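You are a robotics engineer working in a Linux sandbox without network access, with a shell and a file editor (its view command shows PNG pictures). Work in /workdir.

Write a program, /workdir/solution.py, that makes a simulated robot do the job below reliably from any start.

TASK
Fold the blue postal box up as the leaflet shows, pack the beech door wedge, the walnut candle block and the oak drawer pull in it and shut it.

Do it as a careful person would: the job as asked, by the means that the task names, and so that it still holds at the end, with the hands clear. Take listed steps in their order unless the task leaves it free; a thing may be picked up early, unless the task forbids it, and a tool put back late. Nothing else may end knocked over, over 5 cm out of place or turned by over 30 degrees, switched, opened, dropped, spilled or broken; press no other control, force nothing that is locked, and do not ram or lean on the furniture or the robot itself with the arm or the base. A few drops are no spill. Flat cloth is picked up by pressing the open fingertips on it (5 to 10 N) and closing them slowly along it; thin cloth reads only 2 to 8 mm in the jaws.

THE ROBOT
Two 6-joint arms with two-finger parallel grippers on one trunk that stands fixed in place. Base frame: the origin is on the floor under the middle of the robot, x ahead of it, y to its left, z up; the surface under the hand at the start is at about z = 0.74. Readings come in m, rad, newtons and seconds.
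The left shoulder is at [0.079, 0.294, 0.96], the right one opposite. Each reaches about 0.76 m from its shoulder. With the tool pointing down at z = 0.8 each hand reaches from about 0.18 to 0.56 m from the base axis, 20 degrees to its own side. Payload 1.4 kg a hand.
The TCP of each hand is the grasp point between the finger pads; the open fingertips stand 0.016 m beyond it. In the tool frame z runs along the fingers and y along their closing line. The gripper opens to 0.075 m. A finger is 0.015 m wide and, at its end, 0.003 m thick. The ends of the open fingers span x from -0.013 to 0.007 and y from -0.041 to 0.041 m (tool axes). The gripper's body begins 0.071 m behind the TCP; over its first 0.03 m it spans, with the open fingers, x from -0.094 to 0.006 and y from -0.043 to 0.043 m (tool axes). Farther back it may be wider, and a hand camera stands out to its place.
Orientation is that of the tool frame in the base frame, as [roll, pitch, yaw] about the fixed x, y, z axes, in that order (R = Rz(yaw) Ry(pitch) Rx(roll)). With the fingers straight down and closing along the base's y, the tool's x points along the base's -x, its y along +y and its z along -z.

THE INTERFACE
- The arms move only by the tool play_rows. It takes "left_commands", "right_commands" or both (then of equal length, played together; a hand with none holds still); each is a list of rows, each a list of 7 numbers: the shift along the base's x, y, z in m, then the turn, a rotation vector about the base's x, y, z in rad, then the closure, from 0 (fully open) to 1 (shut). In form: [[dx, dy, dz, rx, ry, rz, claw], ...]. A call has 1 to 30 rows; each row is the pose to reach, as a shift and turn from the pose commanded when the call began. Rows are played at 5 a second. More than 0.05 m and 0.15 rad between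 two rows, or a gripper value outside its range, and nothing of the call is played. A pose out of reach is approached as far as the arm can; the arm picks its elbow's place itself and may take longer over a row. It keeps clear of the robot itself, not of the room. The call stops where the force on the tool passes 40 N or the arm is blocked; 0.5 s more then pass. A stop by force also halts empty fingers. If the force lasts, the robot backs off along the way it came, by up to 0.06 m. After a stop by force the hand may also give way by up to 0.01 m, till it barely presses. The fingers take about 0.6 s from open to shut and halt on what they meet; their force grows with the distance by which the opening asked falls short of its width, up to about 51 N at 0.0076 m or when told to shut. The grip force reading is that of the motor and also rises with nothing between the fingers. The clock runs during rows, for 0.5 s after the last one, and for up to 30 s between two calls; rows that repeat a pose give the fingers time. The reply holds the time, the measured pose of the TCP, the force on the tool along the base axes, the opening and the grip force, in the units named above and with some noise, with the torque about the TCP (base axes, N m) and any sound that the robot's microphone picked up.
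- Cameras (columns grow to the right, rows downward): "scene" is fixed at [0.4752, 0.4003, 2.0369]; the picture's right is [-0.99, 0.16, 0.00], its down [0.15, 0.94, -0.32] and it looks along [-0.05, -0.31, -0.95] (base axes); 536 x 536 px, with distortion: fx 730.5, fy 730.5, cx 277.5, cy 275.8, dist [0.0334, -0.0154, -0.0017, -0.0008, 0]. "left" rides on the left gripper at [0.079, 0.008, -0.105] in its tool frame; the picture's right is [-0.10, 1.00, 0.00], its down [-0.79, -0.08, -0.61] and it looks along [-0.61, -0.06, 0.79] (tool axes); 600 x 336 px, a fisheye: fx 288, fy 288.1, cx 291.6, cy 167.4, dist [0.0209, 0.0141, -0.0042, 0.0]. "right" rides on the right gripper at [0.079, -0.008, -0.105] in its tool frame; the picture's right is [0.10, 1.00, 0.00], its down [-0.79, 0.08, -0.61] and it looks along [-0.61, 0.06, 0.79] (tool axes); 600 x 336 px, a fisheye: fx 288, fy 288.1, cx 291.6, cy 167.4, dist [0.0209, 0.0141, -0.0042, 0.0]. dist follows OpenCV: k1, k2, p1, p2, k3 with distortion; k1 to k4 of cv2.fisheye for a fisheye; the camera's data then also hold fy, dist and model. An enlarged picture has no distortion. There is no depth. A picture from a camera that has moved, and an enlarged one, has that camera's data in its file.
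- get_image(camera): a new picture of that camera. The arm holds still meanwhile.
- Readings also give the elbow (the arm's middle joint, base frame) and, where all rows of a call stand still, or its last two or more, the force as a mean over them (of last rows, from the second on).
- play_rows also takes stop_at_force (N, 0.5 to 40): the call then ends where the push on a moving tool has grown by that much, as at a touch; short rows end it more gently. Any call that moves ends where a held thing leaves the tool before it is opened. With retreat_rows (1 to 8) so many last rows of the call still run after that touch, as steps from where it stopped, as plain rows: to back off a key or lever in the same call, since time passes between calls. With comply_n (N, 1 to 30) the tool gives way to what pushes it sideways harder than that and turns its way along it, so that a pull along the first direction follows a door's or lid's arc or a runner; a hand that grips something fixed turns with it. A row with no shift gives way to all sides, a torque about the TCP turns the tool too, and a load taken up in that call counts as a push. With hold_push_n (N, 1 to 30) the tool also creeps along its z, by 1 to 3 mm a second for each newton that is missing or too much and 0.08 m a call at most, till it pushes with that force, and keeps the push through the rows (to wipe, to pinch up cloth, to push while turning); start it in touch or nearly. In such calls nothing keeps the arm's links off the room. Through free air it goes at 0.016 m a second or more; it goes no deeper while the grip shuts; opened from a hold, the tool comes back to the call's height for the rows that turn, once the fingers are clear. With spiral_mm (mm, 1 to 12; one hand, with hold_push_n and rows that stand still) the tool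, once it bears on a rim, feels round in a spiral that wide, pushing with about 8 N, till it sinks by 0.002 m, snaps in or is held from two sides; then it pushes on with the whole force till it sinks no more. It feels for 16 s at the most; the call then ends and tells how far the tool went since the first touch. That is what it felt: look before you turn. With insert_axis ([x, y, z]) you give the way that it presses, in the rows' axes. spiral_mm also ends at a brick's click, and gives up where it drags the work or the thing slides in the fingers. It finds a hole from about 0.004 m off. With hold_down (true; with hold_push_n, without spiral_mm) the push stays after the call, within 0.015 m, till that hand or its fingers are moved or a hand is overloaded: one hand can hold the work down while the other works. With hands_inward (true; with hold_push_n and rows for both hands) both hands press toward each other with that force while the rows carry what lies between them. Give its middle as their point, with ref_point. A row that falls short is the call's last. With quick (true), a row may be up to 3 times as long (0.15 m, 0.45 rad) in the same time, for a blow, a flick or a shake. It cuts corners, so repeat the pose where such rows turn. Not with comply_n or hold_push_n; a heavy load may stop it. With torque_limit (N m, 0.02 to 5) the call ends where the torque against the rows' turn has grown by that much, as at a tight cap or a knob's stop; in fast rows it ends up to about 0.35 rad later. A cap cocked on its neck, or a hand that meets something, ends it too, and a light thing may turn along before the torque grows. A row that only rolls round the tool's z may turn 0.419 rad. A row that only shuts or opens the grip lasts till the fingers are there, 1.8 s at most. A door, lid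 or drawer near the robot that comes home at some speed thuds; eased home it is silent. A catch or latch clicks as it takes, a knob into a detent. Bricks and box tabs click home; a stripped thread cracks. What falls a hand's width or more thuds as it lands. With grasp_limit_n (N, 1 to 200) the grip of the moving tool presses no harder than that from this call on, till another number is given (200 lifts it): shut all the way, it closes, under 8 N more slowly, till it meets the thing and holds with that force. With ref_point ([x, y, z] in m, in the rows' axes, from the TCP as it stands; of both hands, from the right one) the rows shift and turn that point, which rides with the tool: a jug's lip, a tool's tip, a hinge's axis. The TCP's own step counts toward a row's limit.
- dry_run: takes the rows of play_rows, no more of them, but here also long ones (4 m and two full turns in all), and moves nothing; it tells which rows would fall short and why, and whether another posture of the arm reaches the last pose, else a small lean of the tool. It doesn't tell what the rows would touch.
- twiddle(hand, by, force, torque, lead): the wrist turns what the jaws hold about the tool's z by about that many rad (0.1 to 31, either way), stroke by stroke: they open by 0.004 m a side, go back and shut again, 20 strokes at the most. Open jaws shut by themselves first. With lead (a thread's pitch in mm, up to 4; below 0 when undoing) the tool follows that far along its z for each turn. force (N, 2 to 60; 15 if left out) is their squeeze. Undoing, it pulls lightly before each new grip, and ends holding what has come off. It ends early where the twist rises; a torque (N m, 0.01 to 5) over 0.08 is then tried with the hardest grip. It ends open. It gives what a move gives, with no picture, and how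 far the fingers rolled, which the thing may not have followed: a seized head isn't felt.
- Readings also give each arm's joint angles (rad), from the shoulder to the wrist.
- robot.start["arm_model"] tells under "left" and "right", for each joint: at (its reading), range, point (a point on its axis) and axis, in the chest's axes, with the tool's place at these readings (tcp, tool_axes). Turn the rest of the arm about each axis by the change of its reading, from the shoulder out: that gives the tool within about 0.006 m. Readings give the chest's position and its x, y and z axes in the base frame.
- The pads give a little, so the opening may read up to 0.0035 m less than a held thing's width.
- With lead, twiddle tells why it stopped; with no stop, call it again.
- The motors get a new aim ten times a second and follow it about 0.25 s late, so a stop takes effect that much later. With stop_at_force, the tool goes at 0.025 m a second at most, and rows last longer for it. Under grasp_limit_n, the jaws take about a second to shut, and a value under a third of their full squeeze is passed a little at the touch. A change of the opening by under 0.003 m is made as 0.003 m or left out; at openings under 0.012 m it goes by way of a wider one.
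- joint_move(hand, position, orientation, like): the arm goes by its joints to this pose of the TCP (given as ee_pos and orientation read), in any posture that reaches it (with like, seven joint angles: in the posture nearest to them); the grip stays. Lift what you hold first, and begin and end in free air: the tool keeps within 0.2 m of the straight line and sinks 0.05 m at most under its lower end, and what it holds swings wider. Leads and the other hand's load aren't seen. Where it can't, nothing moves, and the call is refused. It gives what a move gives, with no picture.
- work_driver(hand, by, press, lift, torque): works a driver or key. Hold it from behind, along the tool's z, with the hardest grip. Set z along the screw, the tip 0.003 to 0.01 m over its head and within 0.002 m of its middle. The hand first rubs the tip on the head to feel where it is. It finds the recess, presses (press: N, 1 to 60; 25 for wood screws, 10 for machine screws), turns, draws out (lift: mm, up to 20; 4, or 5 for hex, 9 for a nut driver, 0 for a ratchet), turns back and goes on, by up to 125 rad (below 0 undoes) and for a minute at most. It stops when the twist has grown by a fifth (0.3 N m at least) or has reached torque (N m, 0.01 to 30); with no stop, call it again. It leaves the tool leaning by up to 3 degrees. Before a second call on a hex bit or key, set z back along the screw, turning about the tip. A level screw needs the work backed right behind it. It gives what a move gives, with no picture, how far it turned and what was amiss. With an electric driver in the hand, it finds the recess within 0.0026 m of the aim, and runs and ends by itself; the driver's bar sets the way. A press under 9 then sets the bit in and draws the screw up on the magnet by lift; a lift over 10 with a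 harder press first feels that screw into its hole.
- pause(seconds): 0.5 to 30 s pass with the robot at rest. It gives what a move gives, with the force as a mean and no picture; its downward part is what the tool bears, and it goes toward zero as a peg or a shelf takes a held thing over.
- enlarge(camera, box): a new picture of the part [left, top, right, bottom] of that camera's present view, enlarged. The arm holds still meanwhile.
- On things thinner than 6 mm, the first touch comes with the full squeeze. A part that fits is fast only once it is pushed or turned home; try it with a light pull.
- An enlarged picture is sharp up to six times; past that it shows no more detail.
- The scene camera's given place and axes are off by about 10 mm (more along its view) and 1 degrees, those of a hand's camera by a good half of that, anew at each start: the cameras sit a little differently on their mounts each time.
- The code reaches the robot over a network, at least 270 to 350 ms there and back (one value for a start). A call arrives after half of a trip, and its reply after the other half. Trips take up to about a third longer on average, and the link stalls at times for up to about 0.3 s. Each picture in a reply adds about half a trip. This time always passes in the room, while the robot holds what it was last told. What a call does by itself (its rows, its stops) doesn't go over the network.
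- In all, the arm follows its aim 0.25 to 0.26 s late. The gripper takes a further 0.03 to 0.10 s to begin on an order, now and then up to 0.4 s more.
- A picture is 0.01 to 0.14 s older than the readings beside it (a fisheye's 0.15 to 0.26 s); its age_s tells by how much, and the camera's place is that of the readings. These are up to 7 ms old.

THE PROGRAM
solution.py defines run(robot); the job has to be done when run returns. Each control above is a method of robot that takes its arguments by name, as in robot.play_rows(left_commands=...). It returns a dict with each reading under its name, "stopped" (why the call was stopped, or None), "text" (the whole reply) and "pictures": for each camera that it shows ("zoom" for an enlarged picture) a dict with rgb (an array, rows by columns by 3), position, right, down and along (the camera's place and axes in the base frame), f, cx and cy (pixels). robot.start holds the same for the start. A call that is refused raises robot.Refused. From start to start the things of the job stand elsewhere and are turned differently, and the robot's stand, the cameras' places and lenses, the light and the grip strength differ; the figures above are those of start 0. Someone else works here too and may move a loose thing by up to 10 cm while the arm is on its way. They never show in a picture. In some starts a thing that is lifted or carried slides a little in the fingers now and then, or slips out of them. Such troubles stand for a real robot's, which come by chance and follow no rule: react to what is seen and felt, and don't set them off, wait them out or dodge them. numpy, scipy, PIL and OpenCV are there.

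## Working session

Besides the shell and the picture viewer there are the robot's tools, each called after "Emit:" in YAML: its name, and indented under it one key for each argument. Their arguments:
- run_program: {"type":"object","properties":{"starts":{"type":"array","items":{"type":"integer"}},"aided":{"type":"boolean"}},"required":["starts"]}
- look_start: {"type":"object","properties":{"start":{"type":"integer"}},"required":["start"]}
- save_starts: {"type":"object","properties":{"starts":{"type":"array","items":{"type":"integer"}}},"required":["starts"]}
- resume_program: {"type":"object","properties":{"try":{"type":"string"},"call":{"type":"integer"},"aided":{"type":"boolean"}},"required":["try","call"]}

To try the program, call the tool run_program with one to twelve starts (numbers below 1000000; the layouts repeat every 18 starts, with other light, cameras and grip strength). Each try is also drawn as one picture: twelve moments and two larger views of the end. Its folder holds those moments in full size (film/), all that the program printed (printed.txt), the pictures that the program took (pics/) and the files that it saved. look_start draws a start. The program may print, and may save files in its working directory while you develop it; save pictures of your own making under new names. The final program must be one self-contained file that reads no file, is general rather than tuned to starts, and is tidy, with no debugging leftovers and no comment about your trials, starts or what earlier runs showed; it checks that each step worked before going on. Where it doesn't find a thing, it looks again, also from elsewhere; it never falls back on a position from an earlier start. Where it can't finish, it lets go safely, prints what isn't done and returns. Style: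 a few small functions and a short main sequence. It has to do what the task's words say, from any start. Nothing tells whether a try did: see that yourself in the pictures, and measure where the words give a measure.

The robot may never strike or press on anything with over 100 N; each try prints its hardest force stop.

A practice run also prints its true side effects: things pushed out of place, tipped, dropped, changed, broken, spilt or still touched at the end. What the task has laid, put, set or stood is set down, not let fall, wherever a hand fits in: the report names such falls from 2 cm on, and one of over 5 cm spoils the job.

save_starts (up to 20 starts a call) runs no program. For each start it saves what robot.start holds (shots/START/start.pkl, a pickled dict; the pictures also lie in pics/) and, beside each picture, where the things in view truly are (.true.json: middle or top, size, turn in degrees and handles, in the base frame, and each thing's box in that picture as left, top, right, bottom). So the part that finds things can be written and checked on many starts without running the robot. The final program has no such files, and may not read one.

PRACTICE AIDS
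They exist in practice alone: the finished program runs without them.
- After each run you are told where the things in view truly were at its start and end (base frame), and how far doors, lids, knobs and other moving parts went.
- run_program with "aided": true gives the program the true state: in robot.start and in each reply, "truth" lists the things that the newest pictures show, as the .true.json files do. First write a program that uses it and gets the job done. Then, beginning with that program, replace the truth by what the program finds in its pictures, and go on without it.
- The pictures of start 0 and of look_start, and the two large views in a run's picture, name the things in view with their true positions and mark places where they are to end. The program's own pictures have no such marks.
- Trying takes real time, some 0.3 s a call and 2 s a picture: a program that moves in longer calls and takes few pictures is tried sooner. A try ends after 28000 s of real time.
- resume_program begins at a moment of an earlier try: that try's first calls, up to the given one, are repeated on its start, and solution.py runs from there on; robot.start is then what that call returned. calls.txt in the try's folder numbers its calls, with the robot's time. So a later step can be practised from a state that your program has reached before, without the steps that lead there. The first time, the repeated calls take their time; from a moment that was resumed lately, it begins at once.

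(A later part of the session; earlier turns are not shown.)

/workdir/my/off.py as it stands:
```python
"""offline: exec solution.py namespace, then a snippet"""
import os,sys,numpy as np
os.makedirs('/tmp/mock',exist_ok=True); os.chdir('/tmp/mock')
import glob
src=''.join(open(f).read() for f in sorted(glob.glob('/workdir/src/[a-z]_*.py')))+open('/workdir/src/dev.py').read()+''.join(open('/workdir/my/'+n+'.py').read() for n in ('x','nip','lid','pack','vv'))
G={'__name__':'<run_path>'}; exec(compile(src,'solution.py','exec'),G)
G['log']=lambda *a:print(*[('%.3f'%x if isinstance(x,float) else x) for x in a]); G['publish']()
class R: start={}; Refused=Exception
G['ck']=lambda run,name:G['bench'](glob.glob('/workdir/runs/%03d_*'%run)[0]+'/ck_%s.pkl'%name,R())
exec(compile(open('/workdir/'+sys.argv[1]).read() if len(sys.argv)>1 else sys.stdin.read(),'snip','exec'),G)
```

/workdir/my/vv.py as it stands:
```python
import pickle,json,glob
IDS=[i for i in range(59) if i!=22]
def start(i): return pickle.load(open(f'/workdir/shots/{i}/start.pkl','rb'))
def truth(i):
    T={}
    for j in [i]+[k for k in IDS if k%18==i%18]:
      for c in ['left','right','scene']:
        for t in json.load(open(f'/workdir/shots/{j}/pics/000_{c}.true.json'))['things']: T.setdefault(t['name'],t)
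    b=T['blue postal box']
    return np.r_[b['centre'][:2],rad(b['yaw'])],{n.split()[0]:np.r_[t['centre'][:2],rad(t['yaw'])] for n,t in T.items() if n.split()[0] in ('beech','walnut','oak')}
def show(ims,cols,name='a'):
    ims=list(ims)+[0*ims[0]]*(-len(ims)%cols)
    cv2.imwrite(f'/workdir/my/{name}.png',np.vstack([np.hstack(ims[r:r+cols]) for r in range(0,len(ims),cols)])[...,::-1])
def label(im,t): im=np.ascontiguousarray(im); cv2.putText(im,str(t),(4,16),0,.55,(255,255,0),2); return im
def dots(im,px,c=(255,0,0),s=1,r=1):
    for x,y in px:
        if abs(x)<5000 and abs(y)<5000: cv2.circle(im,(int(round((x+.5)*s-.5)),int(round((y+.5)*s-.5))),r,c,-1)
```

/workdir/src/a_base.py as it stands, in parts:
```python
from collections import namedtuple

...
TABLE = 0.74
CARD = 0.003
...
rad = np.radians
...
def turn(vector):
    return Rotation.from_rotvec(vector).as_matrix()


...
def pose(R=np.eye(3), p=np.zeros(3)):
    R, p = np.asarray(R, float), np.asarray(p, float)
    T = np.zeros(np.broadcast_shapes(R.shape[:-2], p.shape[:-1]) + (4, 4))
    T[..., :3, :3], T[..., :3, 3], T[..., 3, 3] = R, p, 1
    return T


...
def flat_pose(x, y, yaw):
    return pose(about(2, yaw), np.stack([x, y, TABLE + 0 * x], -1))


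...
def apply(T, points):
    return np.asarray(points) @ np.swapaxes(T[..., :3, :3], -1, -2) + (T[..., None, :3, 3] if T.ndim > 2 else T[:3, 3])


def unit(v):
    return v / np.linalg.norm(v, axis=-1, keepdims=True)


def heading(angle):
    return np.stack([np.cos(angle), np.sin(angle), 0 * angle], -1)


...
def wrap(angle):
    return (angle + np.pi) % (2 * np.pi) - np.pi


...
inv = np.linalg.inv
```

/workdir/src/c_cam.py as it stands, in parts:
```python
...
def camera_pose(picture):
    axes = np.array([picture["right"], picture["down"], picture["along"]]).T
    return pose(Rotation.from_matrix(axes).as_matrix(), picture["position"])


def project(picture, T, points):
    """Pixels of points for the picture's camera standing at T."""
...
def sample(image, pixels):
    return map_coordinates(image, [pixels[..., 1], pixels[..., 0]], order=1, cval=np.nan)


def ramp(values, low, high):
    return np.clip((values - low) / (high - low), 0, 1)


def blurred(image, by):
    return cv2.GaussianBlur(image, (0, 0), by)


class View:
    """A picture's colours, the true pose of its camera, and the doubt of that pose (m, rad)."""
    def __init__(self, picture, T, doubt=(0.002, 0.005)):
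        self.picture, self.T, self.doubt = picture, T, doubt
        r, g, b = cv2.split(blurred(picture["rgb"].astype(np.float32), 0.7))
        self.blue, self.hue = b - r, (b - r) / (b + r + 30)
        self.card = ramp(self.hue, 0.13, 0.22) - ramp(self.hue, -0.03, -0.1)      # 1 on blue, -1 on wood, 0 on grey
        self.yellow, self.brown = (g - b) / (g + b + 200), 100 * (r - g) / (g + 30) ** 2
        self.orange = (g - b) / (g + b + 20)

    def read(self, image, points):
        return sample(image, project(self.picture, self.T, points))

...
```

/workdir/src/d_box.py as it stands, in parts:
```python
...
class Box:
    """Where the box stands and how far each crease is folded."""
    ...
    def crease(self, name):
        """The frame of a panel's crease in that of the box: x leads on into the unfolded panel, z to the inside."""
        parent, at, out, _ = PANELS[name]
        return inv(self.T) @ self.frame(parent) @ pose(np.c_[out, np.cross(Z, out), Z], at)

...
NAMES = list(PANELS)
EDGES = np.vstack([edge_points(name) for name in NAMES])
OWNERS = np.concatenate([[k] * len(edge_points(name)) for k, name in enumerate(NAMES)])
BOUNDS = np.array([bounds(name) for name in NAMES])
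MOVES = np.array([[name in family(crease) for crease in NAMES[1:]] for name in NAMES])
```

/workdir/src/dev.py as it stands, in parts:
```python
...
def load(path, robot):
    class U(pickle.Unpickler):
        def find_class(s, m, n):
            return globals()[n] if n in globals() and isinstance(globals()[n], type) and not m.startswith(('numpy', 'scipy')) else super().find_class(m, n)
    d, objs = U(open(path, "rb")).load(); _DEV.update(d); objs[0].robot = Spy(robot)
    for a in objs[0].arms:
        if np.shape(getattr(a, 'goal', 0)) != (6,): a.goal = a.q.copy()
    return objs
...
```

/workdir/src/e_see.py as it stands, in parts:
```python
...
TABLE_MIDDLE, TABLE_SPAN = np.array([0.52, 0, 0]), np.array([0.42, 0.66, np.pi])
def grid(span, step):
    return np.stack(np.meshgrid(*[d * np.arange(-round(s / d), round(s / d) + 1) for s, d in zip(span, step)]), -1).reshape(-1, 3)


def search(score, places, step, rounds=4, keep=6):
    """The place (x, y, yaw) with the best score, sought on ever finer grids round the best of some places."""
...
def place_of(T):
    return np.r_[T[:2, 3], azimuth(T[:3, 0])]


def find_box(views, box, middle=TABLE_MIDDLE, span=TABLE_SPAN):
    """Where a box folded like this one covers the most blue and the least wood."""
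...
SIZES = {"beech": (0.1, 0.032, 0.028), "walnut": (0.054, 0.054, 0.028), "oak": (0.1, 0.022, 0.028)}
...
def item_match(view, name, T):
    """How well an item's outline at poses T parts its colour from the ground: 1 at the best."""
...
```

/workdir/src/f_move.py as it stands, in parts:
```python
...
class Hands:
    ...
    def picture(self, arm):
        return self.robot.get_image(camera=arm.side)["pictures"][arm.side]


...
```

```bash
cd /workdir && cat >> src/e_see.py <<'E'


def find_item(views, name, middle=TABLE_MIDDLE, span=TABLE_SPAN):
    """The pose of an item that lies within a span of some place, or None."""
    places = middle + grid(span * [1, 1, 0], [0.005, 0.005, 1])
    tops, around = places * [1, 1, 0] + (TABLE + 0.02) * Z, 0.065 * heading(rad(np.arange(0, 360, 30)))
    likely = 0
    for view in views:
        image = blurred((view.brown if name == "walnut" else view.yellow).clip(0), 0.006 / np.median(view.grain(tops)))
        ground = np.sort(np.nan_to_num(view.read(image, tops[:, None] + around)), -1)[:, 8]
        likely = likely + np.nan_to_num((view.read(image, tops) - ground) / (ground + 0.05)).clip(0)
    found, step = [], np.array([0.006, 0.006, rad(12)])
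    for _ in range(5):
        spot = places[likely.argmax()]
        likely = likely * (np.linalg.norm(places - spot, axis=1) > 0.05)
        near = spot + grid([0.03, 0.03, min(span[2], np.pi / (4 if name == "walnut" else 1))], step)
        found.append(search(lambda T: sum(item_match(view, name, T) for view in views), near, step, 3, 20)[0])
    matches = [max(item_match(view, name, T[None])[0] * is_wood(view, name, T) for view in views) for T in found]
    log("item", name, np.round(matches, 2))
    return found[np.argmax(matches)] if max(matches) > 0.4 else None


def is_wood(view, name, T):
    """Whether the top of a thing has the colour of this item's wood."""
    top = view.read(view.orange, apply(T, [[x, 0, 0.02] for x in np.linspace(-0.035, 0.035, 9)]))
    return name == "walnut" or (np.median(np.nan_to_num(top)) > 0.26) == (name == "oak")


# ---------------------------------------------------------------- following the box

def outline(view, box, names):
    """Points of these panels' edges where a view should show blue card end: their places, the way out, their panels."""
    frames = box.frames()
    eye = apply(inv(frames), view.T[None, :3, 3])[:, 0]
    face = CARD * (eye[:, 2] > CARD / 2)
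    picked = np.isin(OWNERS, [NAMES.index(name) for name in names])
    edges, owners = EDGES[picked], OWNERS[picked]
    T = frames[owners]
    points = apply(T, np.c_[edges[:, :2], face[owners]][:, None])[:, 0]
    outward = (T[:, :3, :3] @ edges[:, 3:6, None])[..., 0]
    across = view.across(points, np.cross(T[:, :3, 2], outward), outward)
    grain, sight = view.grain(points), view.T[:3, 3] - points

    def card_behind(aside):
        """How far behind each point the line of sight a little beside it first meets card."""
        rays = apply(inv(frames), points + aside * grain[:, None] * across) - eye[:, None]
        share = (face - eye[:, 2])[:, None] / (rays[..., 2] + 1e-12)
        met = (((eye[:, None] + share[..., None] * rays)[..., :2] @ np.swapaxes(BOUNDS[..., :2], 1, 2)) < BOUNDS[:, None, :, 2]).all(-1)
        return (np.where(met & (share > 0), share, np.inf).min(0) - 1) * np.linalg.norm(sight, axis=1)
    inside, outside = card_behind(-2.5), card_behind(2.5)
    strip = edges[:, 6] * CARD * (outward * unit(sight)).sum(1) / grain
    clear = (inside > -0.008) & np.isfinite(inside) & (np.isinf(outside) | (outside > 0.008) & (strip > 2))
    clear &= np.isfinite(view.read(view.hue, points))
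    return points[clear], across[clear] * grain[clear, None], owners[clear]


def blue_ends(view, points, across, reach):
    """How many pixels beyond each point the blue ends; nan where it doesn't within reach."""
    steps = np.arange(-reach - 3, reach + 3.01, 0.5)
    pixels = project(view.picture, view.T, points[:, None] + across[:, None] * steps[:, None])
    blue, hue = sample(view.blue, pixels), sample(view.hue, pixels)
    before, fall, after = (blue[:, k:k - 12] - blue[:, k + 4:k - 8] for k in (3, 4, 5))
    ends = (hue[:, 1:-11] > 0.14) & (np.minimum(hue[:, 9:-3], hue[:, 11:-1]) < -0.02) & (fall > 6) & (fall >= before) & (fall > after)
    offsets = np.where(ends, steps[6:-6] + 0.25 * (before - after) / np.minimum(before - 2 * fall + after, -1e-6), np.inf)
    nearest = offsets[np.arange(len(points)), np.abs(offsets).argmin(1)]
    return np.where(np.isfinite(nearest), nearest, np.nan)


def fit_box(views, box, spread, reaches, names=NAMES):
    """Moves the box (x, y, yaw), its creases and the cameras, each by about its spread, till edges and pictures agree.

    Gives the box, the views, the covariance of all these figures, and each edge point's panel and misfit."""
    spread = np.r_[spread, np.repeat([view.doubt for view in views], 3)]
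    x, seen, now = np.zeros(len(spread)), [copy(view) for view in views], box
    for reach in reaches:
        creases = np.array([now.T @ now.crease(name) for name in NAMES[1:]])
        rows, offsets, panels = [], [], []
        for k, view in enumerate(seen):
            points, across, owners = outline(view, now, names)
            pull, cameras = across / (across ** 2).sum(1, keepdims=True), np.zeros((len(points), len(views), 6))
            cameras[:, k] = -np.c_[pull, np.cross(points - view.T[:3, 3], pull)]
            folds = -(np.cross(points[:, None] - creases[:, :3, 3], pull[:, None]) * creases[:, :3, 1]).sum(-1) * MOVES[owners]
            rows.append(np.c_[pull[:, :2], np.cross(points - now.T[:3, 3], pull)[:, 2], folds, cameras.reshape(-1, 6 * len(views))])
            offsets.append(blue_ends(view, points, across, reach))
            panels.append(owners)
        rows, offsets = np.vstack(rows), np.concatenate(offsets)
        misfit = offsets
        for _ in range(5):
            weights = np.nan_to_num(1 / (1 + (4 * misfit / reach) ** 2)) / max(1, reach / 3) ** 2
            doubt = inv((rows.T * weights) @ rows + np.diag(spread ** -2.0))
            change = doubt @ ((rows.T * weights) @ np.nan_to_num(offsets) - x / spread ** 2)
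            misfit = offsets - rows @ change
        x += change
        now = Box(flat_pose(*place_of(box.T) + x[:3]), {name: box.angles[name] + by for name, by in zip(NAMES[1:], x[3:])})
        for view, first, by in zip(seen, views, x[2 + len(NAMES):].reshape(-1, 6)):
            view.T = pose(turn(by[3:]) @ first.T[:3, :3], first.T[:3, 3] + by[:3])
    return now, seen, doubt, np.concatenate(panels), misfit


def sight_blank(view, blank):
    """The true pose of a camera that sees the flat blank, and the root of its certainty; None if nothing fits."""
    rough = find_box([view], blank, place_of(blank.T), [0.06, 0.06, rad(12)])
    if rough is None:
        return None
    _, (seen,), doubt, _, misfit = fit_box([view], rough, np.full(2 + len(NAMES), 1e-6), (24, 16, 10, 6, 4, 3, 2))
    log("sight", len(misfit), (np.abs(misfit) < 1).sum(), np.nanmedian(np.abs(misfit)))
    if (np.abs(misfit) < 1).sum() < 50 or np.nanmedian(np.abs(misfit)) > 0.4:
        return None
    axes = np.kron(np.eye(2), seen.T[:3, :3])
    doubt = axes.T @ doubt[-6:, -6:] @ axes * 0.5 + np.diag(np.repeat([0.0005, 0.002], 3) ** 2)
    return blank.T @ inv(rough.T) @ seen.T, np.linalg.cholesky(inv(doubt)).T
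E
sed -i 's/^from collections import namedtuple/from collections import namedtuple\nfrom copy import copy/' src/a_base.py
python3 my/off.py <<'E'
import time
logs=[]
log=lambda *a:logs.append(a)
for i in IDS:
    S=start(i); b,it=truth(i); blank=Box(flat_pose(*b)); out=''
    for c in ('left','right','scene'):
        p=S['pictures'][c]; v=View(p,camera_pose(p),(.02,.03 if c=='scene' else .08))
        logs.clear(); s=sight_blank(v,blank)
        out+=' %s %s'%(c[0],'%d/%d %.2f%s'%(logs[0][2],logs[0][1],logs[0][3],'' if s else ' X') if logs else '-')
    if s: v.T=s[0]
    t=time.time()
    for n in SIZES:
        logs.clear(); T=find_item([v],n)
        if T is None: out+=' | %s - %s'%(n[0],np.sort(logs[0][2])[-1])
        else:
            d=place_of(T)-it[n]; per={'beech':2*np.pi,'oak':np.pi,'walnut':np.pi/2}[n]
            out+=' | %s %.0f %.0f %s top %.2f'%(n[0],np.linalg.norm(d[:2])*1e3,np.degrees((d[2]+per/2)%per-per/2),np.sort(logs[0][2])[:-3:-1],np.median(v.read(v.orange, apply(T, [[x, 0, 0.02] for x in np.linspace(-0.035, 0.035, 9)]))))
    print(i,out)
print(time.time()-t)
E
```

```text
0  l 117/131 0.07 r 179/203 0.10 s 119/294 0.10 | b 479 108 [0.5  0.37] top 0.09 | w - 0.35 | o 2 -1 [0.82 0.82] top 0.32
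1  l - r 132/191 0.09 s 183/247 0.09 | b - 0.36 | w 258 -14 [0.54 0.54] top 0.15 | o 3 1 [0.72 0.72] top 0.33
2  l 263/292 0.11 r 189/239 0.11 s 214/292 0.08 | b 376 60 [0.53 0.46] top 0.12 | w 813 4 [0.61 0.48] top 0.19 | o 1 1 [0.76 0.76] top 0.33
3  l 228/282 0.09 r 193/249 0.08 s 133/145 0.10 | b 4 -0 [0.63 0.51] top 0.18 | w 499 9 [0.45 0.45] top 0.02 | o 4 -1 [0.67 0.67] top 0.29
4  l 155/206 0.09 r 244/311 0.12 s 242/295 0.09 | b 552 105 [0.57 0.52] top 0.11 | w 576 -32 [0.72 0.59] top 0.18 | o 2 -1 [0.85 0.85] top 0.31
5  l 203/230 0.13 r 227/293 0.15 s 164/293 0.11 | b 712 37 [0.62 0.58] top 0.14 | w 402 -21 [0.61 0.55] top 0.00 | o 2 -1 [0.88 0.88] top 0.30
6  l 217/250 0.10 r 174/198 0.13 s 221/261 0.13 | b 496 -59 [0.46 0.45] top 0.14 | w 453 -13 [0.57 0.51] top 0.16 | o 3 1 [0.57 0.  ] top 0.32
7  l 207/246 0.11 r 176/218 0.09 s 277/288 0.18 | b 258 -179 [0.62 0.43] top 0.09 | w 3 1 [0.7  0.47] top 0.13 | o 8 3 [0.62 0.  ] top 0.32
8  l 124/178 0.10 r 154/163 0.11 s 108/162 0.24 | b 463 -102 [0.5  0.38] top 0.11 | w 231 -5 [0.43 0.43] top 0.06 | o 9 -1 [0.68 0.68] top 0.31
9  l 193/201 0.10 r 191/250 0.11 s 183/293 0.10 | b 457 135 [0.56 0.47] top 0.16 | w 434 -2 [0.54 0.53] top 0.14 | o 3 1 [0.88 0.88] top 0.31
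10  l 74/77 0.12 r 162/186 0.10 s 222/285 0.07 | b 647 112 [0.49 0.46] top 0.08 | w 2 -0 [0.9 0.9] top 0.09 | o 1 0 [0.85 0.  ] top 0.27
11  l 38/68 0.35 X r 177/234 0.09 s 200/290 0.09 | b 543 -21 [0.46 0.42] top 0.11 | w 468 40 [0.6  0.53] top 0.09 | o 3 0 [0.82 0.82] top 0.29
12  l 124/162 0.07 r 241/292 0.08 s 254/294 0.12 | b 631 95 [0.48 0.34] top 0.10 | w 541 -22 [0.51 0.51] top 0.15 | o 2 1 [0.81 0.81] top 0.30
13  l - r 147/174 0.07 s 158/292 0.10 | b 602 -71 [0.66 0.5 ] top 0.13 | w 720 38 [0.62 0.6 ] top 0.10 | o 2 -0 [0.77 0.77] top 0.31
14  l 61/80 0.09 r 138/166 0.11 s 177/293 0.12 | b 315 86 [0.74 0.74] top 0.09 | w 552 26 [0.57 0.55] top 0.05 | o 1 0 [0.8 0.8] top 0.27
15  l 74/78 0.05 r 195/240 0.10 s 221/294 0.09 | b 403 -41 [0.55 0.49] top 0.11 | w 819 29 [0.51 0.48] top 0.14 | o 1 0 [0.81 0.81] top 0.32
16  l 86/92 0.07 r 206/247 0.09 s 202/293 0.06 | b 387 167 [0.73 0.47] top 0.09 | w 507 -6 [0.61 0.53] top 0.10 | o 2 1 [0.85 0.85] top 0.29
17  l 126/167 0.08 r 163/182 0.10 s 147/291 0.05 | b 182 -101 [0.54 0.53] top 0.10 | w 446 8 [0.57 0.53] top 0.14 | o - 0.0
18  l 44/47 0.08 X r 145/191 0.10 s 165/293 0.08 | b 627 -113 [0.56 0.51] top 0.10 | w 419 31 [0.52 0.52] top 0.10 | o 2 -1 [0.8 0.8] top 0.30
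19  l 128/137 0.08 r 147/204 0.10 s 150/291 0.10 | b 322 159 [0.49 0.47] top 0.11 | w 733 24 [0.71 0.54] top 0.11 | o 2 0 [0.82 0.82] top 0.30
20  l 207/242 0.10 r 197/264 0.09 s 218/293 0.10 | b 420 61 [0.6 0.5] top 0.12 | w 1 0 [0.89 0.44] top 0.12 | o - 0.0
21  l 213/248 0.08 r 196/254 0.08 s 169/292 0.10 | b 581 -145 [0.45 0.42] top 0.01 | w 492 -45 [0.62 0.6 ] top 0.01 | o 2 0 [0.85 0.85] top 0.31
23  l 75/119 0.12 r 246/297 0.13 s 210/292 0.14 | b 610 39 [0.61 0.57] top 0.16 | w - 0.39 | o 3 -1 [0.9 0.9] top 0.28
24  l 176/210 0.12 r 156/203 0.12 s 194/287 0.10 | b 517 -10 [0.41 0.38] top nan | w 611 -23 [0.45 0.33] top nan | o - 0.0
25  l 175/222 0.10 r 187/207 0.11 s 248/290 0.17 | b 382 33 [0.75 0.51] top 0.10 | w 1 -1 [0.93 0.91] top 0.13 | o - 0.0
26  l 76/81 0.08 r 135/180 0.10 s 176/292 0.10 | b 248 10 [0.59 0.56] top 0.09 | w 687 20 [0.77 0.46] top 0.12 | o 2 -1 [0.87 0.87] top 0.29
27  l 187/190 0.09 r 204/260 0.12 s 184/293 0.10 | b 612 31 [0.52 0.49] top 0.13 | w 401 -5 [0.54 0.52] top 0.02 | o - 0.0
28  l - r 160/196 0.09 s 190/289 0.08 | b 474 -136 [0.47 0.47] top 0.11 | w 3 -0 [0.89 0.5 ] top 0.10 | o 1 0 [0.83 0.  ] top 0.29
29  l 161/196 0.10 r 187/242 0.10 s 189/246 0.09 | b 581 -162 [0.44 0.4 ] top 0.11 | w 665 11 [0.81 0.46] top 0.12 | o 3 0 [0.66 0.66] top 0.30
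30  l 65/75 0.18 r 239/292 0.09 s 225/293 0.07 | b 587 6 [0.69 0.53] top 0.10 | w 2 -0 [0.87 0.57] top 0.10 | o 3 1 [0.82 0.82] top 0.30
31  l 144/168 0.06 r 151/179 0.07 s 172/199 0.06 | b 379 97 [0.54 0.36] top 0.16 | w 2 3 [0.89 0.89] top 0.14 | o 2 3 [0.66 0.  ] top 0.30
32  l 65/76 0.06 r 160/171 0.10 s 187/289 0.07 | b 676 -54 [0.52 0.51] top 0.10 | w 715 -39 [0.58 0.52] top 0.16 | o 1 0 [0.72 0.72] top 0.30
33  l 73/76 0.06 r 176/197 0.09 s 209/292 0.09 | b 415 -39 [0.5  0.43] top 0.11 | w 808 -17 [0.61 0.49] top 0.16 | o 1 0 [0.84 0.84] top 0.30
34  l 197/236 0.09 r 183/225 0.11 s 227/294 0.10 | b 527 -147 [0.56 0.48] top 0.12 | w 504 -12 [0.59 0.56] top 0.18 | o 2 1 [0.8 0.8] top 0.32
35  l - r 155/184 0.10 s 182/292 0.09 | b 515 -111 [0.57 0.57] top 0.13 | w 394 -16 [0.67 0.6 ] top 0.14 | o 1 1 [0.84 0.  ] top 0.30
36  l 162/195 0.10 r 151/190 0.10 s 214/241 0.09 | b 484 77 [0.5  0.35] top 0.17 | w 364 33 [0.47 0.38] top 0.18 | o - 0.0
37  l - r 120/142 0.08 s 177/291 0.08 | b 447 -21 [0.69 0.49] top 0.09 | w 4 1 [0.87 0.61] top 0.10 | o 4 0 [0.82 0.82] top 0.30
38  l 217/256 0.10 r 196/259 0.09 s 228/293 0.09 | b 566 -85 [0.51 0.44] top 0.10 | w 542 22 [0.41 0.39] top 0.11 | o 0 0 [0.81 0.  ] top 0.31
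39  l 53/97 0.15 r 191/251 0.10 s 222/292 0.10 | b 584 -133 [0.58 0.47] top 0.16 | w 482 -29 [0.59 0.51] top 0.10 | o 2 0 [0.84 0.84] top 0.30
40  l 200/253 0.12 r 246/312 0.13 s 238/295 0.10 | b 519 113 [0.64 0.58] top 0.11 | w 325 -29 [0.53 0.48] top 0.07 | o - 0.0
41  l 173/188 0.12 r 216/277 0.12 s 166/293 0.10 | b 683 -146 [0.71 0.69] top 0.14 | w 469 -45 [0.56 0.55] top 0.09 | o - 0.0
42  l 174/211 0.11 r 196/245 0.11 s - | b 468 165 [0.78 0.69] top 0.11 | w 15 -1 [0.92 0.92] top 0.13 | o 7 -0 [0.8 0. ] top 0.31
43  l 154/190 0.10 r 177/192 0.10 s 207/291 0.09 | b 332 -176 [0.55 0.55] top 0.21 | w 1 1 [0.91 0.67] top 0.11 | o 1 0 [0.79 0.79] top 0.31
44  l 156/190 0.08 r 159/188 0.10 s 162/293 0.15 | b 443 70 [0.6  0.45] top 0.10 | w 168 -26 [0.68 0.59] top 0.04 | o 1 -1 [0.85 0.85] top 0.30
45  l 171/233 0.12 r 208/251 0.11 s 279/290 0.11 | b 286 -161 [0.76 0.51] top 0.11 | w 371 -40 [0.59 0.48] top 0.19 | o 3 3 [0.65 0.65] top 0.31
46  l 160/207 0.10 r 178/209 0.10 s 214/294 0.07 | b 496 -134 [0.61 0.54] top 0.10 | w 561 -26 [0.56 0.49] top -0.02 | o 2 0 [0.86 0.86] top 0.29
47  l 227/268 0.08 r 180/237 0.12 s 157/291 0.14 | b 523 -51 [0.48 0.4 ] top 0.12 | w 480 -22 [0.56 0.45] top 0.01 | o 3 0 [0.82 0.82] top 0.31
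48  l - r 234/313 0.11 s 207/291 0.07 | b 673 168 [0.48 0.36] top 0.11 | w 583 35 [0.52 0.46] top 0.11 | o 2 1 [0.83 0.83] top 0.30
49  l 126/132 0.07 r 128/143 0.08 s 153/287 0.08 | b 372 145 [0.52 0.45] top 0.14 | w 641 42 [0.47 0.47] top 0.00 | o 2 1 [0.82 0.81] top 0.32
50  l 71/81 0.06 r 157/172 0.09 s 200/286 0.08 | b 689 136 [0.53 0.49] top 0.10 | w 234 -5 [0.48 0.44] top 0.14 | o 1 1 [0.74 0.74] top 0.30
51  l 175/208 0.09 r 163/193 0.10 s 194/289 0.10 | b 269 -103 [0.56 0.55] top 0.13 | w 0 -1 [0.84 0.51] top 0.13 | o - 0.0
52  l 218/256 0.10 r 197/241 0.10 s 199/292 0.12 | b 495 22 [0.49 0.31] top 0.09 | w 513 44 [0.63 0.62] top 0.16 | o 1 1 [0.84 0.84] top 0.30
53  l 149/178 0.09 r 159/175 0.08 s 145/293 0.12 | b 434 -150 [0.5  0.38] top 0.06 | w 541 -9 [0.5  0.36] top 0.07 | o 1 -0 [0.81 0.81] top 0.30
54  l 117/126 0.07 r 149/191 0.13 s 164/293 0.11 | b 692 11 [0.54 0.35] top 0.11 | w 159 9 [0.51 0.46] top 0.01 | o 3 -1 [0.81 0.  ] top 0.29
55  l 157/197 0.07 r 170/213 0.13 s 113/145 0.11 | b 3 2 [0.4 0.4] top 0.17 | w 340 -42 [0.55 0.5 ] top 0.09 | o 4 2 [0.69 0.53] top 0.34
56  l 261/292 0.09 r 235/243 0.10 s 223/291 0.10 | b 396 58 [0.44 0.4 ] top 0.10 | w 386 12 [0.55 0.54] top 0.10 | o 1 0 [0.75 0.  ] top 0.32
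57  l 216/254 0.08 r 184/236 0.09 s 181/293 0.09 | b 451 -115 [0.48 0.34] top 0.13 | w 355 6 [0.49 0.39] top 0.12 | o 8 2 [0.76 0.  ] top 0.29
58  l 193/241 0.12 r 247/311 0.13 s 223/293 0.08 | b 572 -81 [0.55 0.53] top 0.10 | w 419 -20 [0.48 0.38] top 0.09 | o 1 0 [0.74 0.  ] top 0.30
0.8538691997528076
```

```bash
cd /workdir && cat >> my/vv.py <<'E'
def scene_view(i):
    p=start(i)['pictures']['scene']; b,it=truth(i); v=View(p,camera_pose(p),(.02,.03))
    s=sight_blank(v,Box(flat_pose(*b)))
    if s: v.T=s[0]
    return v if s else None
E
python3 my/off.py <<'E'
log=lambda *a:0
D={n:[] for n in SIZES}; Tb=[]
for i in IDS:
    v=scene_view(i); b,it=truth(i)
    if v is None: continue
    rgb=blurred(v.picture['rgb'].astype(np.float32),1)
    rd=lambda P:np.stack([v.read(rgb[...,k],P) for k in range(3)],-1)
    ring=rd(apply(flat_pose(*b),EDGES[:,:3]+.03*EDGES[:,3:6])); ring=ring[(ring[:,0]-ring[:,2])/(ring[:,0]+ring[:,2])>.08]; ref=np.median(ring,0); Tb.append(ref)
    for n in SIZES:
        T=flat_pose(*it[n])
        if item_match(v,n,T[None])[0]<.25: continue
        P=[[x,0,.02] for x in np.linspace(-.03,.03,7)] if n!='walnut' else [[x,y,.028] for x in (-.02,0,.02) for y in (-.02,0,.02)]
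        top=np.median(rd(apply(T,P)),0); g=np.nanmedian(rd(T[:3,3]+.075*heading(rad(np.arange(0,360,20)))),0)
        f=lambda c:np.array([np.log(c[1]),np.log(c[0]/c[1]),np.log(c[1]/c[2])])
        D[n].append(np.r_[f(top)-f(g),f(g)-f(ref)])
for n in D: print(n,len(D[n])); print(np.nanpercentile(D[n],[0,5,50,95,100],axis=0).T)
Tb=np.array(Tb); print(np.percentile(np.c_[Tb[:,1],np.log(Tb[:,0]/Tb[:,1]),np.log(Tb[:,1]/Tb[:,2])],[0,5,50,95,100],axis=0).T)
E
```

```text
beech 51
[[ 0.191  0.309  0.417  0.544  0.613]
 [-0.178 -0.154 -0.045  0.056  0.065]
 [-0.002  0.018  0.091  0.182  0.27 ]
 [ 0.082  0.1    0.222  0.472  0.589]
 [-0.056 -0.039 -0.018  0.02   0.023]
 [-0.093 -0.041  0.     0.031  0.067]]
walnut 52
[[-1.099 -0.748 -0.653 -0.521 -0.474]
 [ 0.012  0.077  0.141  0.214  0.253]
 [-0.147 -0.055  0.031  0.114  0.161]
 [ 0.067  0.106  0.265  0.464  0.511]
 [-0.09  -0.066 -0.024  0.006  0.036]
 [-0.095 -0.066 -0.005  0.036  0.062]]
oak 55
[[-1.644 -0.316  0.147  0.29   0.539]
 [-0.067  0.005  0.166  0.209  0.32 ]
 [-0.186  0.224  0.458  0.537  0.632]
 [-0.185  0.057  0.241  0.42   0.465]
 [-0.179 -0.078 -0.022  0.006  0.033]
 [-0.182 -0.119 -0.01   0.041  0.052]]
[[ 88.167  91.247 107.368 131.637 146.801]
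 [  0.141   0.157   0.205   0.238   0.258]
 [  0.174   0.194   0.23    0.261   0.287]]
```

```bash
cd /workdir && python3 - <<'E'
s=open('/workdir/src/e_see.py').read()
a=s.index('def find_item'); b=s.index('# ---------------------------------------------------------------- following')
s=s[:a]+'''def fit_item(views, name, middle, span):
    """The pose within a span of some place at which an item matches the views best, and its match in each."""
    step = np.array([0.006, 0.006, rad(12)])
    places = middle + grid(np.minimum(span, [1, 1, np.pi / {"beech": 1, "oak": 2, "walnut": 4}[name]]), step)
    T, _ = search(lambda T: sum(item_match(view, name, T) for view in views), places, step, 3, 20)
    return T, [item_match(view, name, T[None])[0] for view in views]


# How each wood differs from the bench round it, in the logarithms of green, red / green and green / blue.
TONES = {"beech": (0.42, -0.03, 0.1), "walnut": (-0.68, 0.14, 0.03), "oak": (0.12, 0.16, 0.45)}


def spot_item(view, name):
    """The pose of an item on the bench, or None."""
    x, y = np.meshgrid(*[np.arange(m - s, m + s, 0.004) for m, s in zip(TABLE_MIDDLE[:2], TABLE_SPAN + 0.06)])
    top = np.stack([x, y, TABLE + 0.02 + 0 * x], -1)
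    r, g, b = (np.log(np.nan_to_num(view.read(colour, top)) + 2) for colour in view.colours)
    tones = np.stack([g, r - g, g - b], -1)
    bench = (np.abs(r - g - 0.18) < 0.12) & (np.abs(g - b - 0.21) < 0.13) & (np.abs(r - 2 * g + b + 0.02) < 0.1)
    bench = np.float32(bench & (g > np.median(g[bench]) - 0.45))
    share = blurred(bench, 12)
    ground = blurred(tones * bench[..., None], 12) / (share[..., None] + 1e-6)
    alike = np.exp(-(((tones - ground - TONES[name]) / [0.2, 0.12, 0.14]) ** 2).sum(-1) / 2) * (b < r - 0.25)
    likely = (blurred(alike, 3) - blurred(alike, 14)) * ramp(share, 0.15, 0.45)
    found = []
    for _ in range(3):
        spot, strength = top[np.unravel_index(likely.argmax(), likely.shape)], likely.max()
        likely[np.linalg.norm(top - spot, axis=-1) < 0.07] = 0
        T, (match,) = fit_item([view], name, spot * [1, 1, 0], [0.024, 0.024, np.pi])
        found.append((strength * match, T))
    log("item", name, np.round([f[0] for f in found], 2))
    score, T = max(found, key=lambda f: f[0])
    return T if score > 0.1 else None


'''+s[b:]
open('/workdir/src/e_see.py','w').write(s)
s=open('/workdir/src/c_cam.py').read()
s=s.replace('r, g, b = cv2.split','r, g, b = self.colours = cv2.split').replace("        self.orange = (g - b) / (g + b + 20)\n","")
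open('/workdir/src/c_cam.py','w').write(s)
E
python3 my/off.py <<'E'
import time
logs=[]
log=lambda *a:logs.append(a)
good={n:[] for n in SIZES}; ims=[]
for i in IDS:
    v=scene_view(i); b,it=truth(i)
    if v is None: continue
    for n in SIZES:
        logs.clear(); T=spot_item(v,n); sc=np.sort(logs[0][2])[::-1]
        if T is not None:
            d=place_of(T)-it[n]; per={'beech':np.pi,'oak':np.pi,'walnut':np.pi/2}[n]; e=np.linalg.norm(d[:2])*1e3
            if e<12: good[n].append([e,abs(np.degrees((d[2]+per/2)%per-per/2)),sc[0],sc[1],abs(wrap(d[2]))>2]); continue
        print(i,n,sc,None if T is None else round(e),end=' | ')
        c=project(v.picture,v.T,flat_pose(*it[n])[:3,3]); im=cv2.getRectSubPix(v.picture['rgb'],(120,120),tuple(c)); ims.append(label(cv2.resize(im,(200,200)),'%d %s'%(i,n)))
print()
for n in good: print(n,len(good[n]),np.percentile(good[n],[0,10,50,90,100],axis=0).T[:4],np.mean(good[n],0)[4])
show(ims,7)
E
```

```text
3 walnut [0.12 0.09 0.08] 783 | 5 beech [0.06 0.06 0.06] None | 5 walnut [0.15 0.1  0.09] 23 | 6 beech [0.08 0.06 0.03] None | 6 walnut [0.13 0.1  0.07] 13 | 8 walnut [0.12 0.08 0.05] 446 | 9 beech [0.13 0.09 0.06] 319 | 17 oak [0.07 0.   0.  ] None | 19 walnut [0.08 0.07 0.04] None | 25 oak [0.16 0.01 0.  ] 52 | 27 beech [0.14 0.07 0.06] 312 | 27 walnut [0.1  0.09 0.08] 377 | 27 oak [0.07 0.06 0.  ] None | 29 beech [0.1  0.09 0.03] None | 40 oak [0.08 0.02 0.01] None | 41 beech [0.14 0.05 0.03] 18 | 41 walnut [0.05 0.04 0.03] None | 43 beech [0.13 0.11 0.05] 30 | 51 beech [0.1  0.07 0.05] None | 51 oak [0.05 0.   0.  ] None | 58 walnut [0.22 0.09 0.08] 245 | 
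beech 49 [[ 0.25   0.707  2.236  5.005 11.739]
 [ 0.     0.5    1.5    3.     5.   ]
 [ 0.12   0.168  0.26   0.32   0.34 ]
 [ 0.01   0.048  0.11   0.132  0.19 ]] 0.24489795918367346
walnut 49 [[ 0.354  0.879  2.016  3.202  8.793]
 [ 0.     0.     0.5    1.6   27.5  ]
 [ 0.11   0.25   0.38   0.442  0.47 ]
 [ 0.04   0.05   0.1    0.16   0.2  ]] 0.3469387755102041
oak 52 [[0.354 0.911 1.909 3.922 9.014]
 [0.    0.05  0.5   1.    3.5  ]
 [0.18  0.241 0.335 0.409 0.43 ]
 [0.    0.    0.01  0.06  0.1  ]] 0.5961538461538461
```

View /workdir/my/a.png

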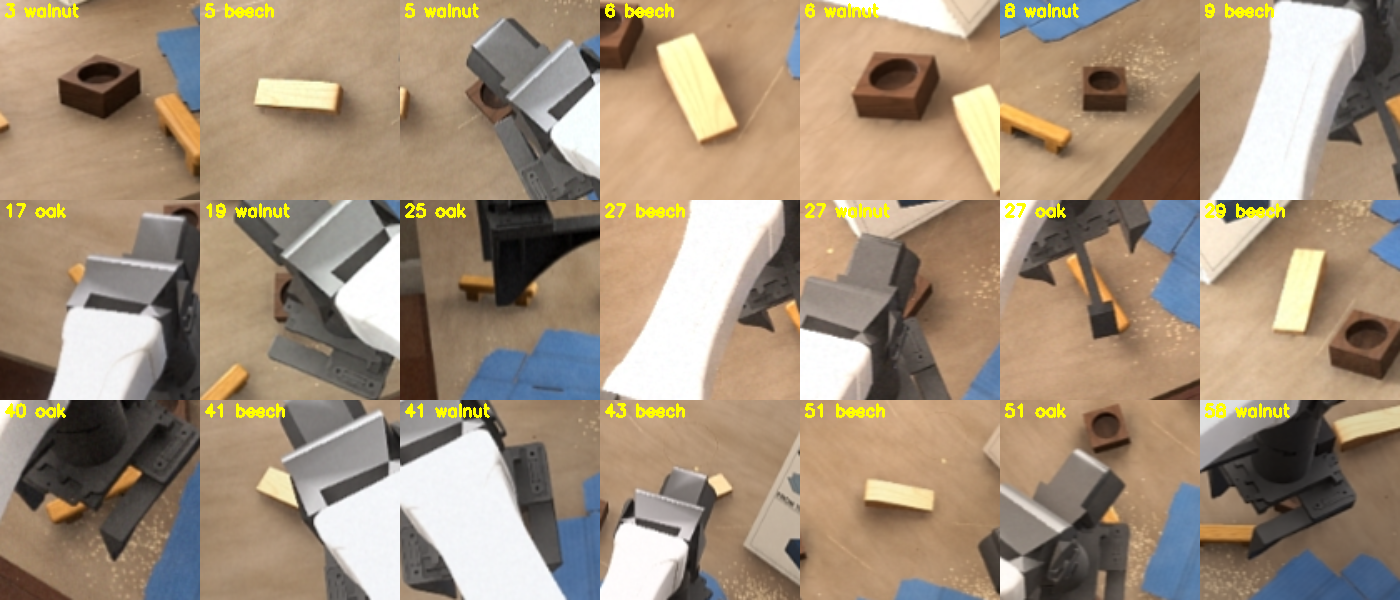

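```bash
cd /workdir && python3 - <<'E'
s=open('/workdir/src/e_see.py').read()
a=s.index('# How each wood differs'); b=s.index('def spot_item')
s=s[:a]+'''def like_wood(name, lighter, redder, yellower):
    """How like an item's wood a colour is that differs so much from the bench round it, in logarithms."""
    if name == "walnut":
        return ramp(lighter, -0.25, -0.5) * ramp(redder, 0, 0.08)
    if name == "oak":
        return ramp(lighter, -0.9, -0.5) * ramp(yellower, 0.2, 0.35)
    return ramp(lighter, 0.08, 0.25) * ramp(yellower - 0.4 * redder, 0, 0.06) * ramp(yellower + 0.5 * redder, 0.42, 0.3)


'''+s[b:]
a=s.index('    alike = np.exp'); b=s.index('    found = []\n    for _ in range(3):')
s=s[:a]+'''    alike = like_wood(name, *cv2.split(tones - ground)) * (b < r - 0.2)
    likely = (blurred(alike, 3) - 1.6 * blurred(alike, 14)) * ramp(share, 0.15, 0.45)
'''+s[b:]
open('/workdir/src/e_see.py','w').write(s)
E
cat > my/t_items.py <<'E'
logs=[]
log=lambda *a:logs.append(a)
good={n:[] for n in SIZES}; ims=[]
for i in IDS:
    v=scene_view(i); b,it=truth(i)
    if v is None: continue
    for n in SIZES:
        logs.clear(); T=spot_item(v,n); sc=np.sort(logs[0][2])[::-1]
        if T is not None:
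            d=place_of(T)-it[n]; per={'beech':np.pi,'oak':np.pi,'walnut':np.pi/2}[n]; e=np.linalg.norm(d[:2])*1e3
            if e<14: good[n].append([e,abs(np.degrees((d[2]+per/2)%per-per/2)),sc[0],sc[1],abs(wrap(d[2]))>2]); continue
        print(i,n,sc[0],None if T is None else round(e),end=' | ')
print()
for n in good: print(n,len(good[n]),np.percentile(good[n],[0,10,50,90,100],axis=0).T[2:4],np.mean(good[n],0)[4])
E
python3 my/off.py my/t_items.py
```

```text
5 walnut 0.27 23 | 9 beech 0.06 None | 17 oak 0.09 None | 19 walnut 0.16 18 | 25 oak 0.21 48 | 27 beech 0.07 None | 27 walnut 0.16 658 | 27 oak 0.1 None | 40 oak 0.11 37 | 41 beech 0.23 18 | 41 walnut 0.17 698 | 43 beech 0.14 30 | 44 walnut 0.12 370 | 51 oak 0.06 None | 58 beech 0.28 38 | 58 walnut 0.29 245 | 
beech 52 [[0.18  0.23  0.295 0.34  0.39 ]
 [0.02  0.04  0.06  0.109 0.19 ]] 0.2692307692307692
walnut 51 [[0.23 0.36 0.56 0.61 0.62]
 [0.06 0.08 0.14 0.23 0.3 ]] 0.37254901960784315
oak 52 [[0.29 0.32 0.39 0.43 0.44]
 [0.   0.01 0.06 0.1  0.17]] 0.5769230769230769
```

```bash
cd /workdir && grep -l -E "side[+-]=1(4[3-9]|[5-7][0-9])" runs/*/log.txt; grep -h -E -B1 -A3 "side[+-]=1(4[3-9]|[5-7][0-9])" runs/03*/log.txt runs/02[5-9]*/log.txt | cut -c1-170 | tail -30; python3 -c "
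import json
for t in json.load(open('shots/4/pics/000_scene.true.json'))['things']:
    if 'shut_open' in t: print(t['name'][16:],t['shut_open'],end='; ')"; grep -v "^$" runs/047_start6/log.txt | sed 's/  */ /g' | cut -c1-170 | sed -n 22,48p
```

```text
right back ear [90.0, 0.0]; right lid wing [90.0, 0.0]; lid [90.0, 0.0]; back wall [90.0, 0.0]; right side [90.0, 0.0]; lid flap [90.0, 0.0]; inner wall [90.0, 0.0]; left lid wing [90.0, 0.0]; left back ear [90.0, 0.0]; right front ear [90.0, 0.0]; wall top [90.0, 0.0]; [313 774s] CYCLE 3 
[314 777s] inner [-28.1 -0.1 55.9] outer [45.2 0.1 55.6] roll -0.2 w 73.3 grip 0 [-0.6 0.8 -3.9] 
[314 777s] CHECKPOINT flap call 314
[314 777s] plan ['wing+'] 0.015 right 0.0s p[ 93. 225. 55.] cam 90 lean 15 to -90
[314 777s] route 0 1.371 0.000
[316 781s] CYCLE 0 
[317 785s] inner [-22.7 226.7 -1.2] outer [ 44.1 226.5 -3.5] roll -2.0 w 66.9 grip 17 [-12.6 0.2 29.4] flap=52 wing+=1 box=(386, 60, 168.0, 0)
[318 788s] inner [-21.6 227. -0.3] outer [ 38.2 227.2 15.7] roll 15.0 w 61.9 grip 12 [-10. -0.3 23.8] wing+=28
[319 790s] inner [-21.2 225. 22.1] outer [ 53.7 224.7 22.3] roll 0.1 w 74.9 grip 0 [ 0.9 -1.6 -3.1] wing+=8
[320 790s] CYCLE 1 
[321 794s] inner [-23.6 226.6 -1. ] outer [ 43.7 226.6 -3.1] roll -1.8 w 67.3 grip 14 [-8.9 0. 25.8] box=(385, 60, 168.0, 0)
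[322 797s] inner [-19.6 226. -0.3] outer [ 24.9 226.4 26.8] roll 31.3 w 52.1 grip 8 [-9.9 -1.2 24.2] wing+=59
[323 801s] inner [-20.1 223.7 22.2] outer [ 54.8 223.5 22.4] roll 0.2 w 74.9 grip 0 [ 2. 0.1 -4. ] wing+=27
[324 801s] CYCLE 2 
[325 804s] inner [-28.1 224.7 -1. ] outer [ 38.8 224.5 -2.9] roll -1.7 w 66.9 grip 12 [-10.3 -0.3 26.2] wing+=28 box=(384, 60, 168.0, 0)
[326 808s] inner [-30.1 223.9 -0.8] outer [ 5.1 224.5 18.8] roll 29.1 w 40.3 grip 0 [-10.4 -0.6 25.3] wing+=98
[327 810s] inner [-27.8 224. -0.7] outer [-14.6 224.2 7. ] roll 30.3 w 15.2 grip 0 [-9.8 -0.4 25.3] wing+=146
[328 816s] wing-=102
[329 820s] inner [-27.7 225.2 22.2] outer [ 46.8 225.3 22.4] roll 0.1 w 74.5 grip 0 [ 0.8 -1.7 -3.7] wing+=86
[330 820s] CYCLE 3 
[331 824s] inner [-42.9 223.3 -1.1] outer [ 3.1 223.4 -2.9] roll -2.2 w 46.0 grip 4 [-11.4 0.6 25.4] wing+=89 box=(383, 60, 168.0, 0)
[332 828s] inner [-43.3 223.1 -0.4] outer [-29.7 223.2 3.5] roll 16.1 w 14.1 grip 0 [-8. 0.8 25.1] wing+=172
[333 834s] wing+=171
[334 836s] inner [-42.9 225.4 22.4] outer [ 32. 225.4 22.1] roll -0.2 w 74.9 grip 0 [ 1.2 -1.3 -5.1] wing+=102
[335 836s] CYCLE 4 
[336 839s] inner [-43.4 225.5 57.2] outer [ 31.5 225.7 56.9] roll -0.2 w 74.9 grip 0 [ 1.1 -1. -3.7] 
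[336 839s] CHECKPOINT wing+ call 336
```

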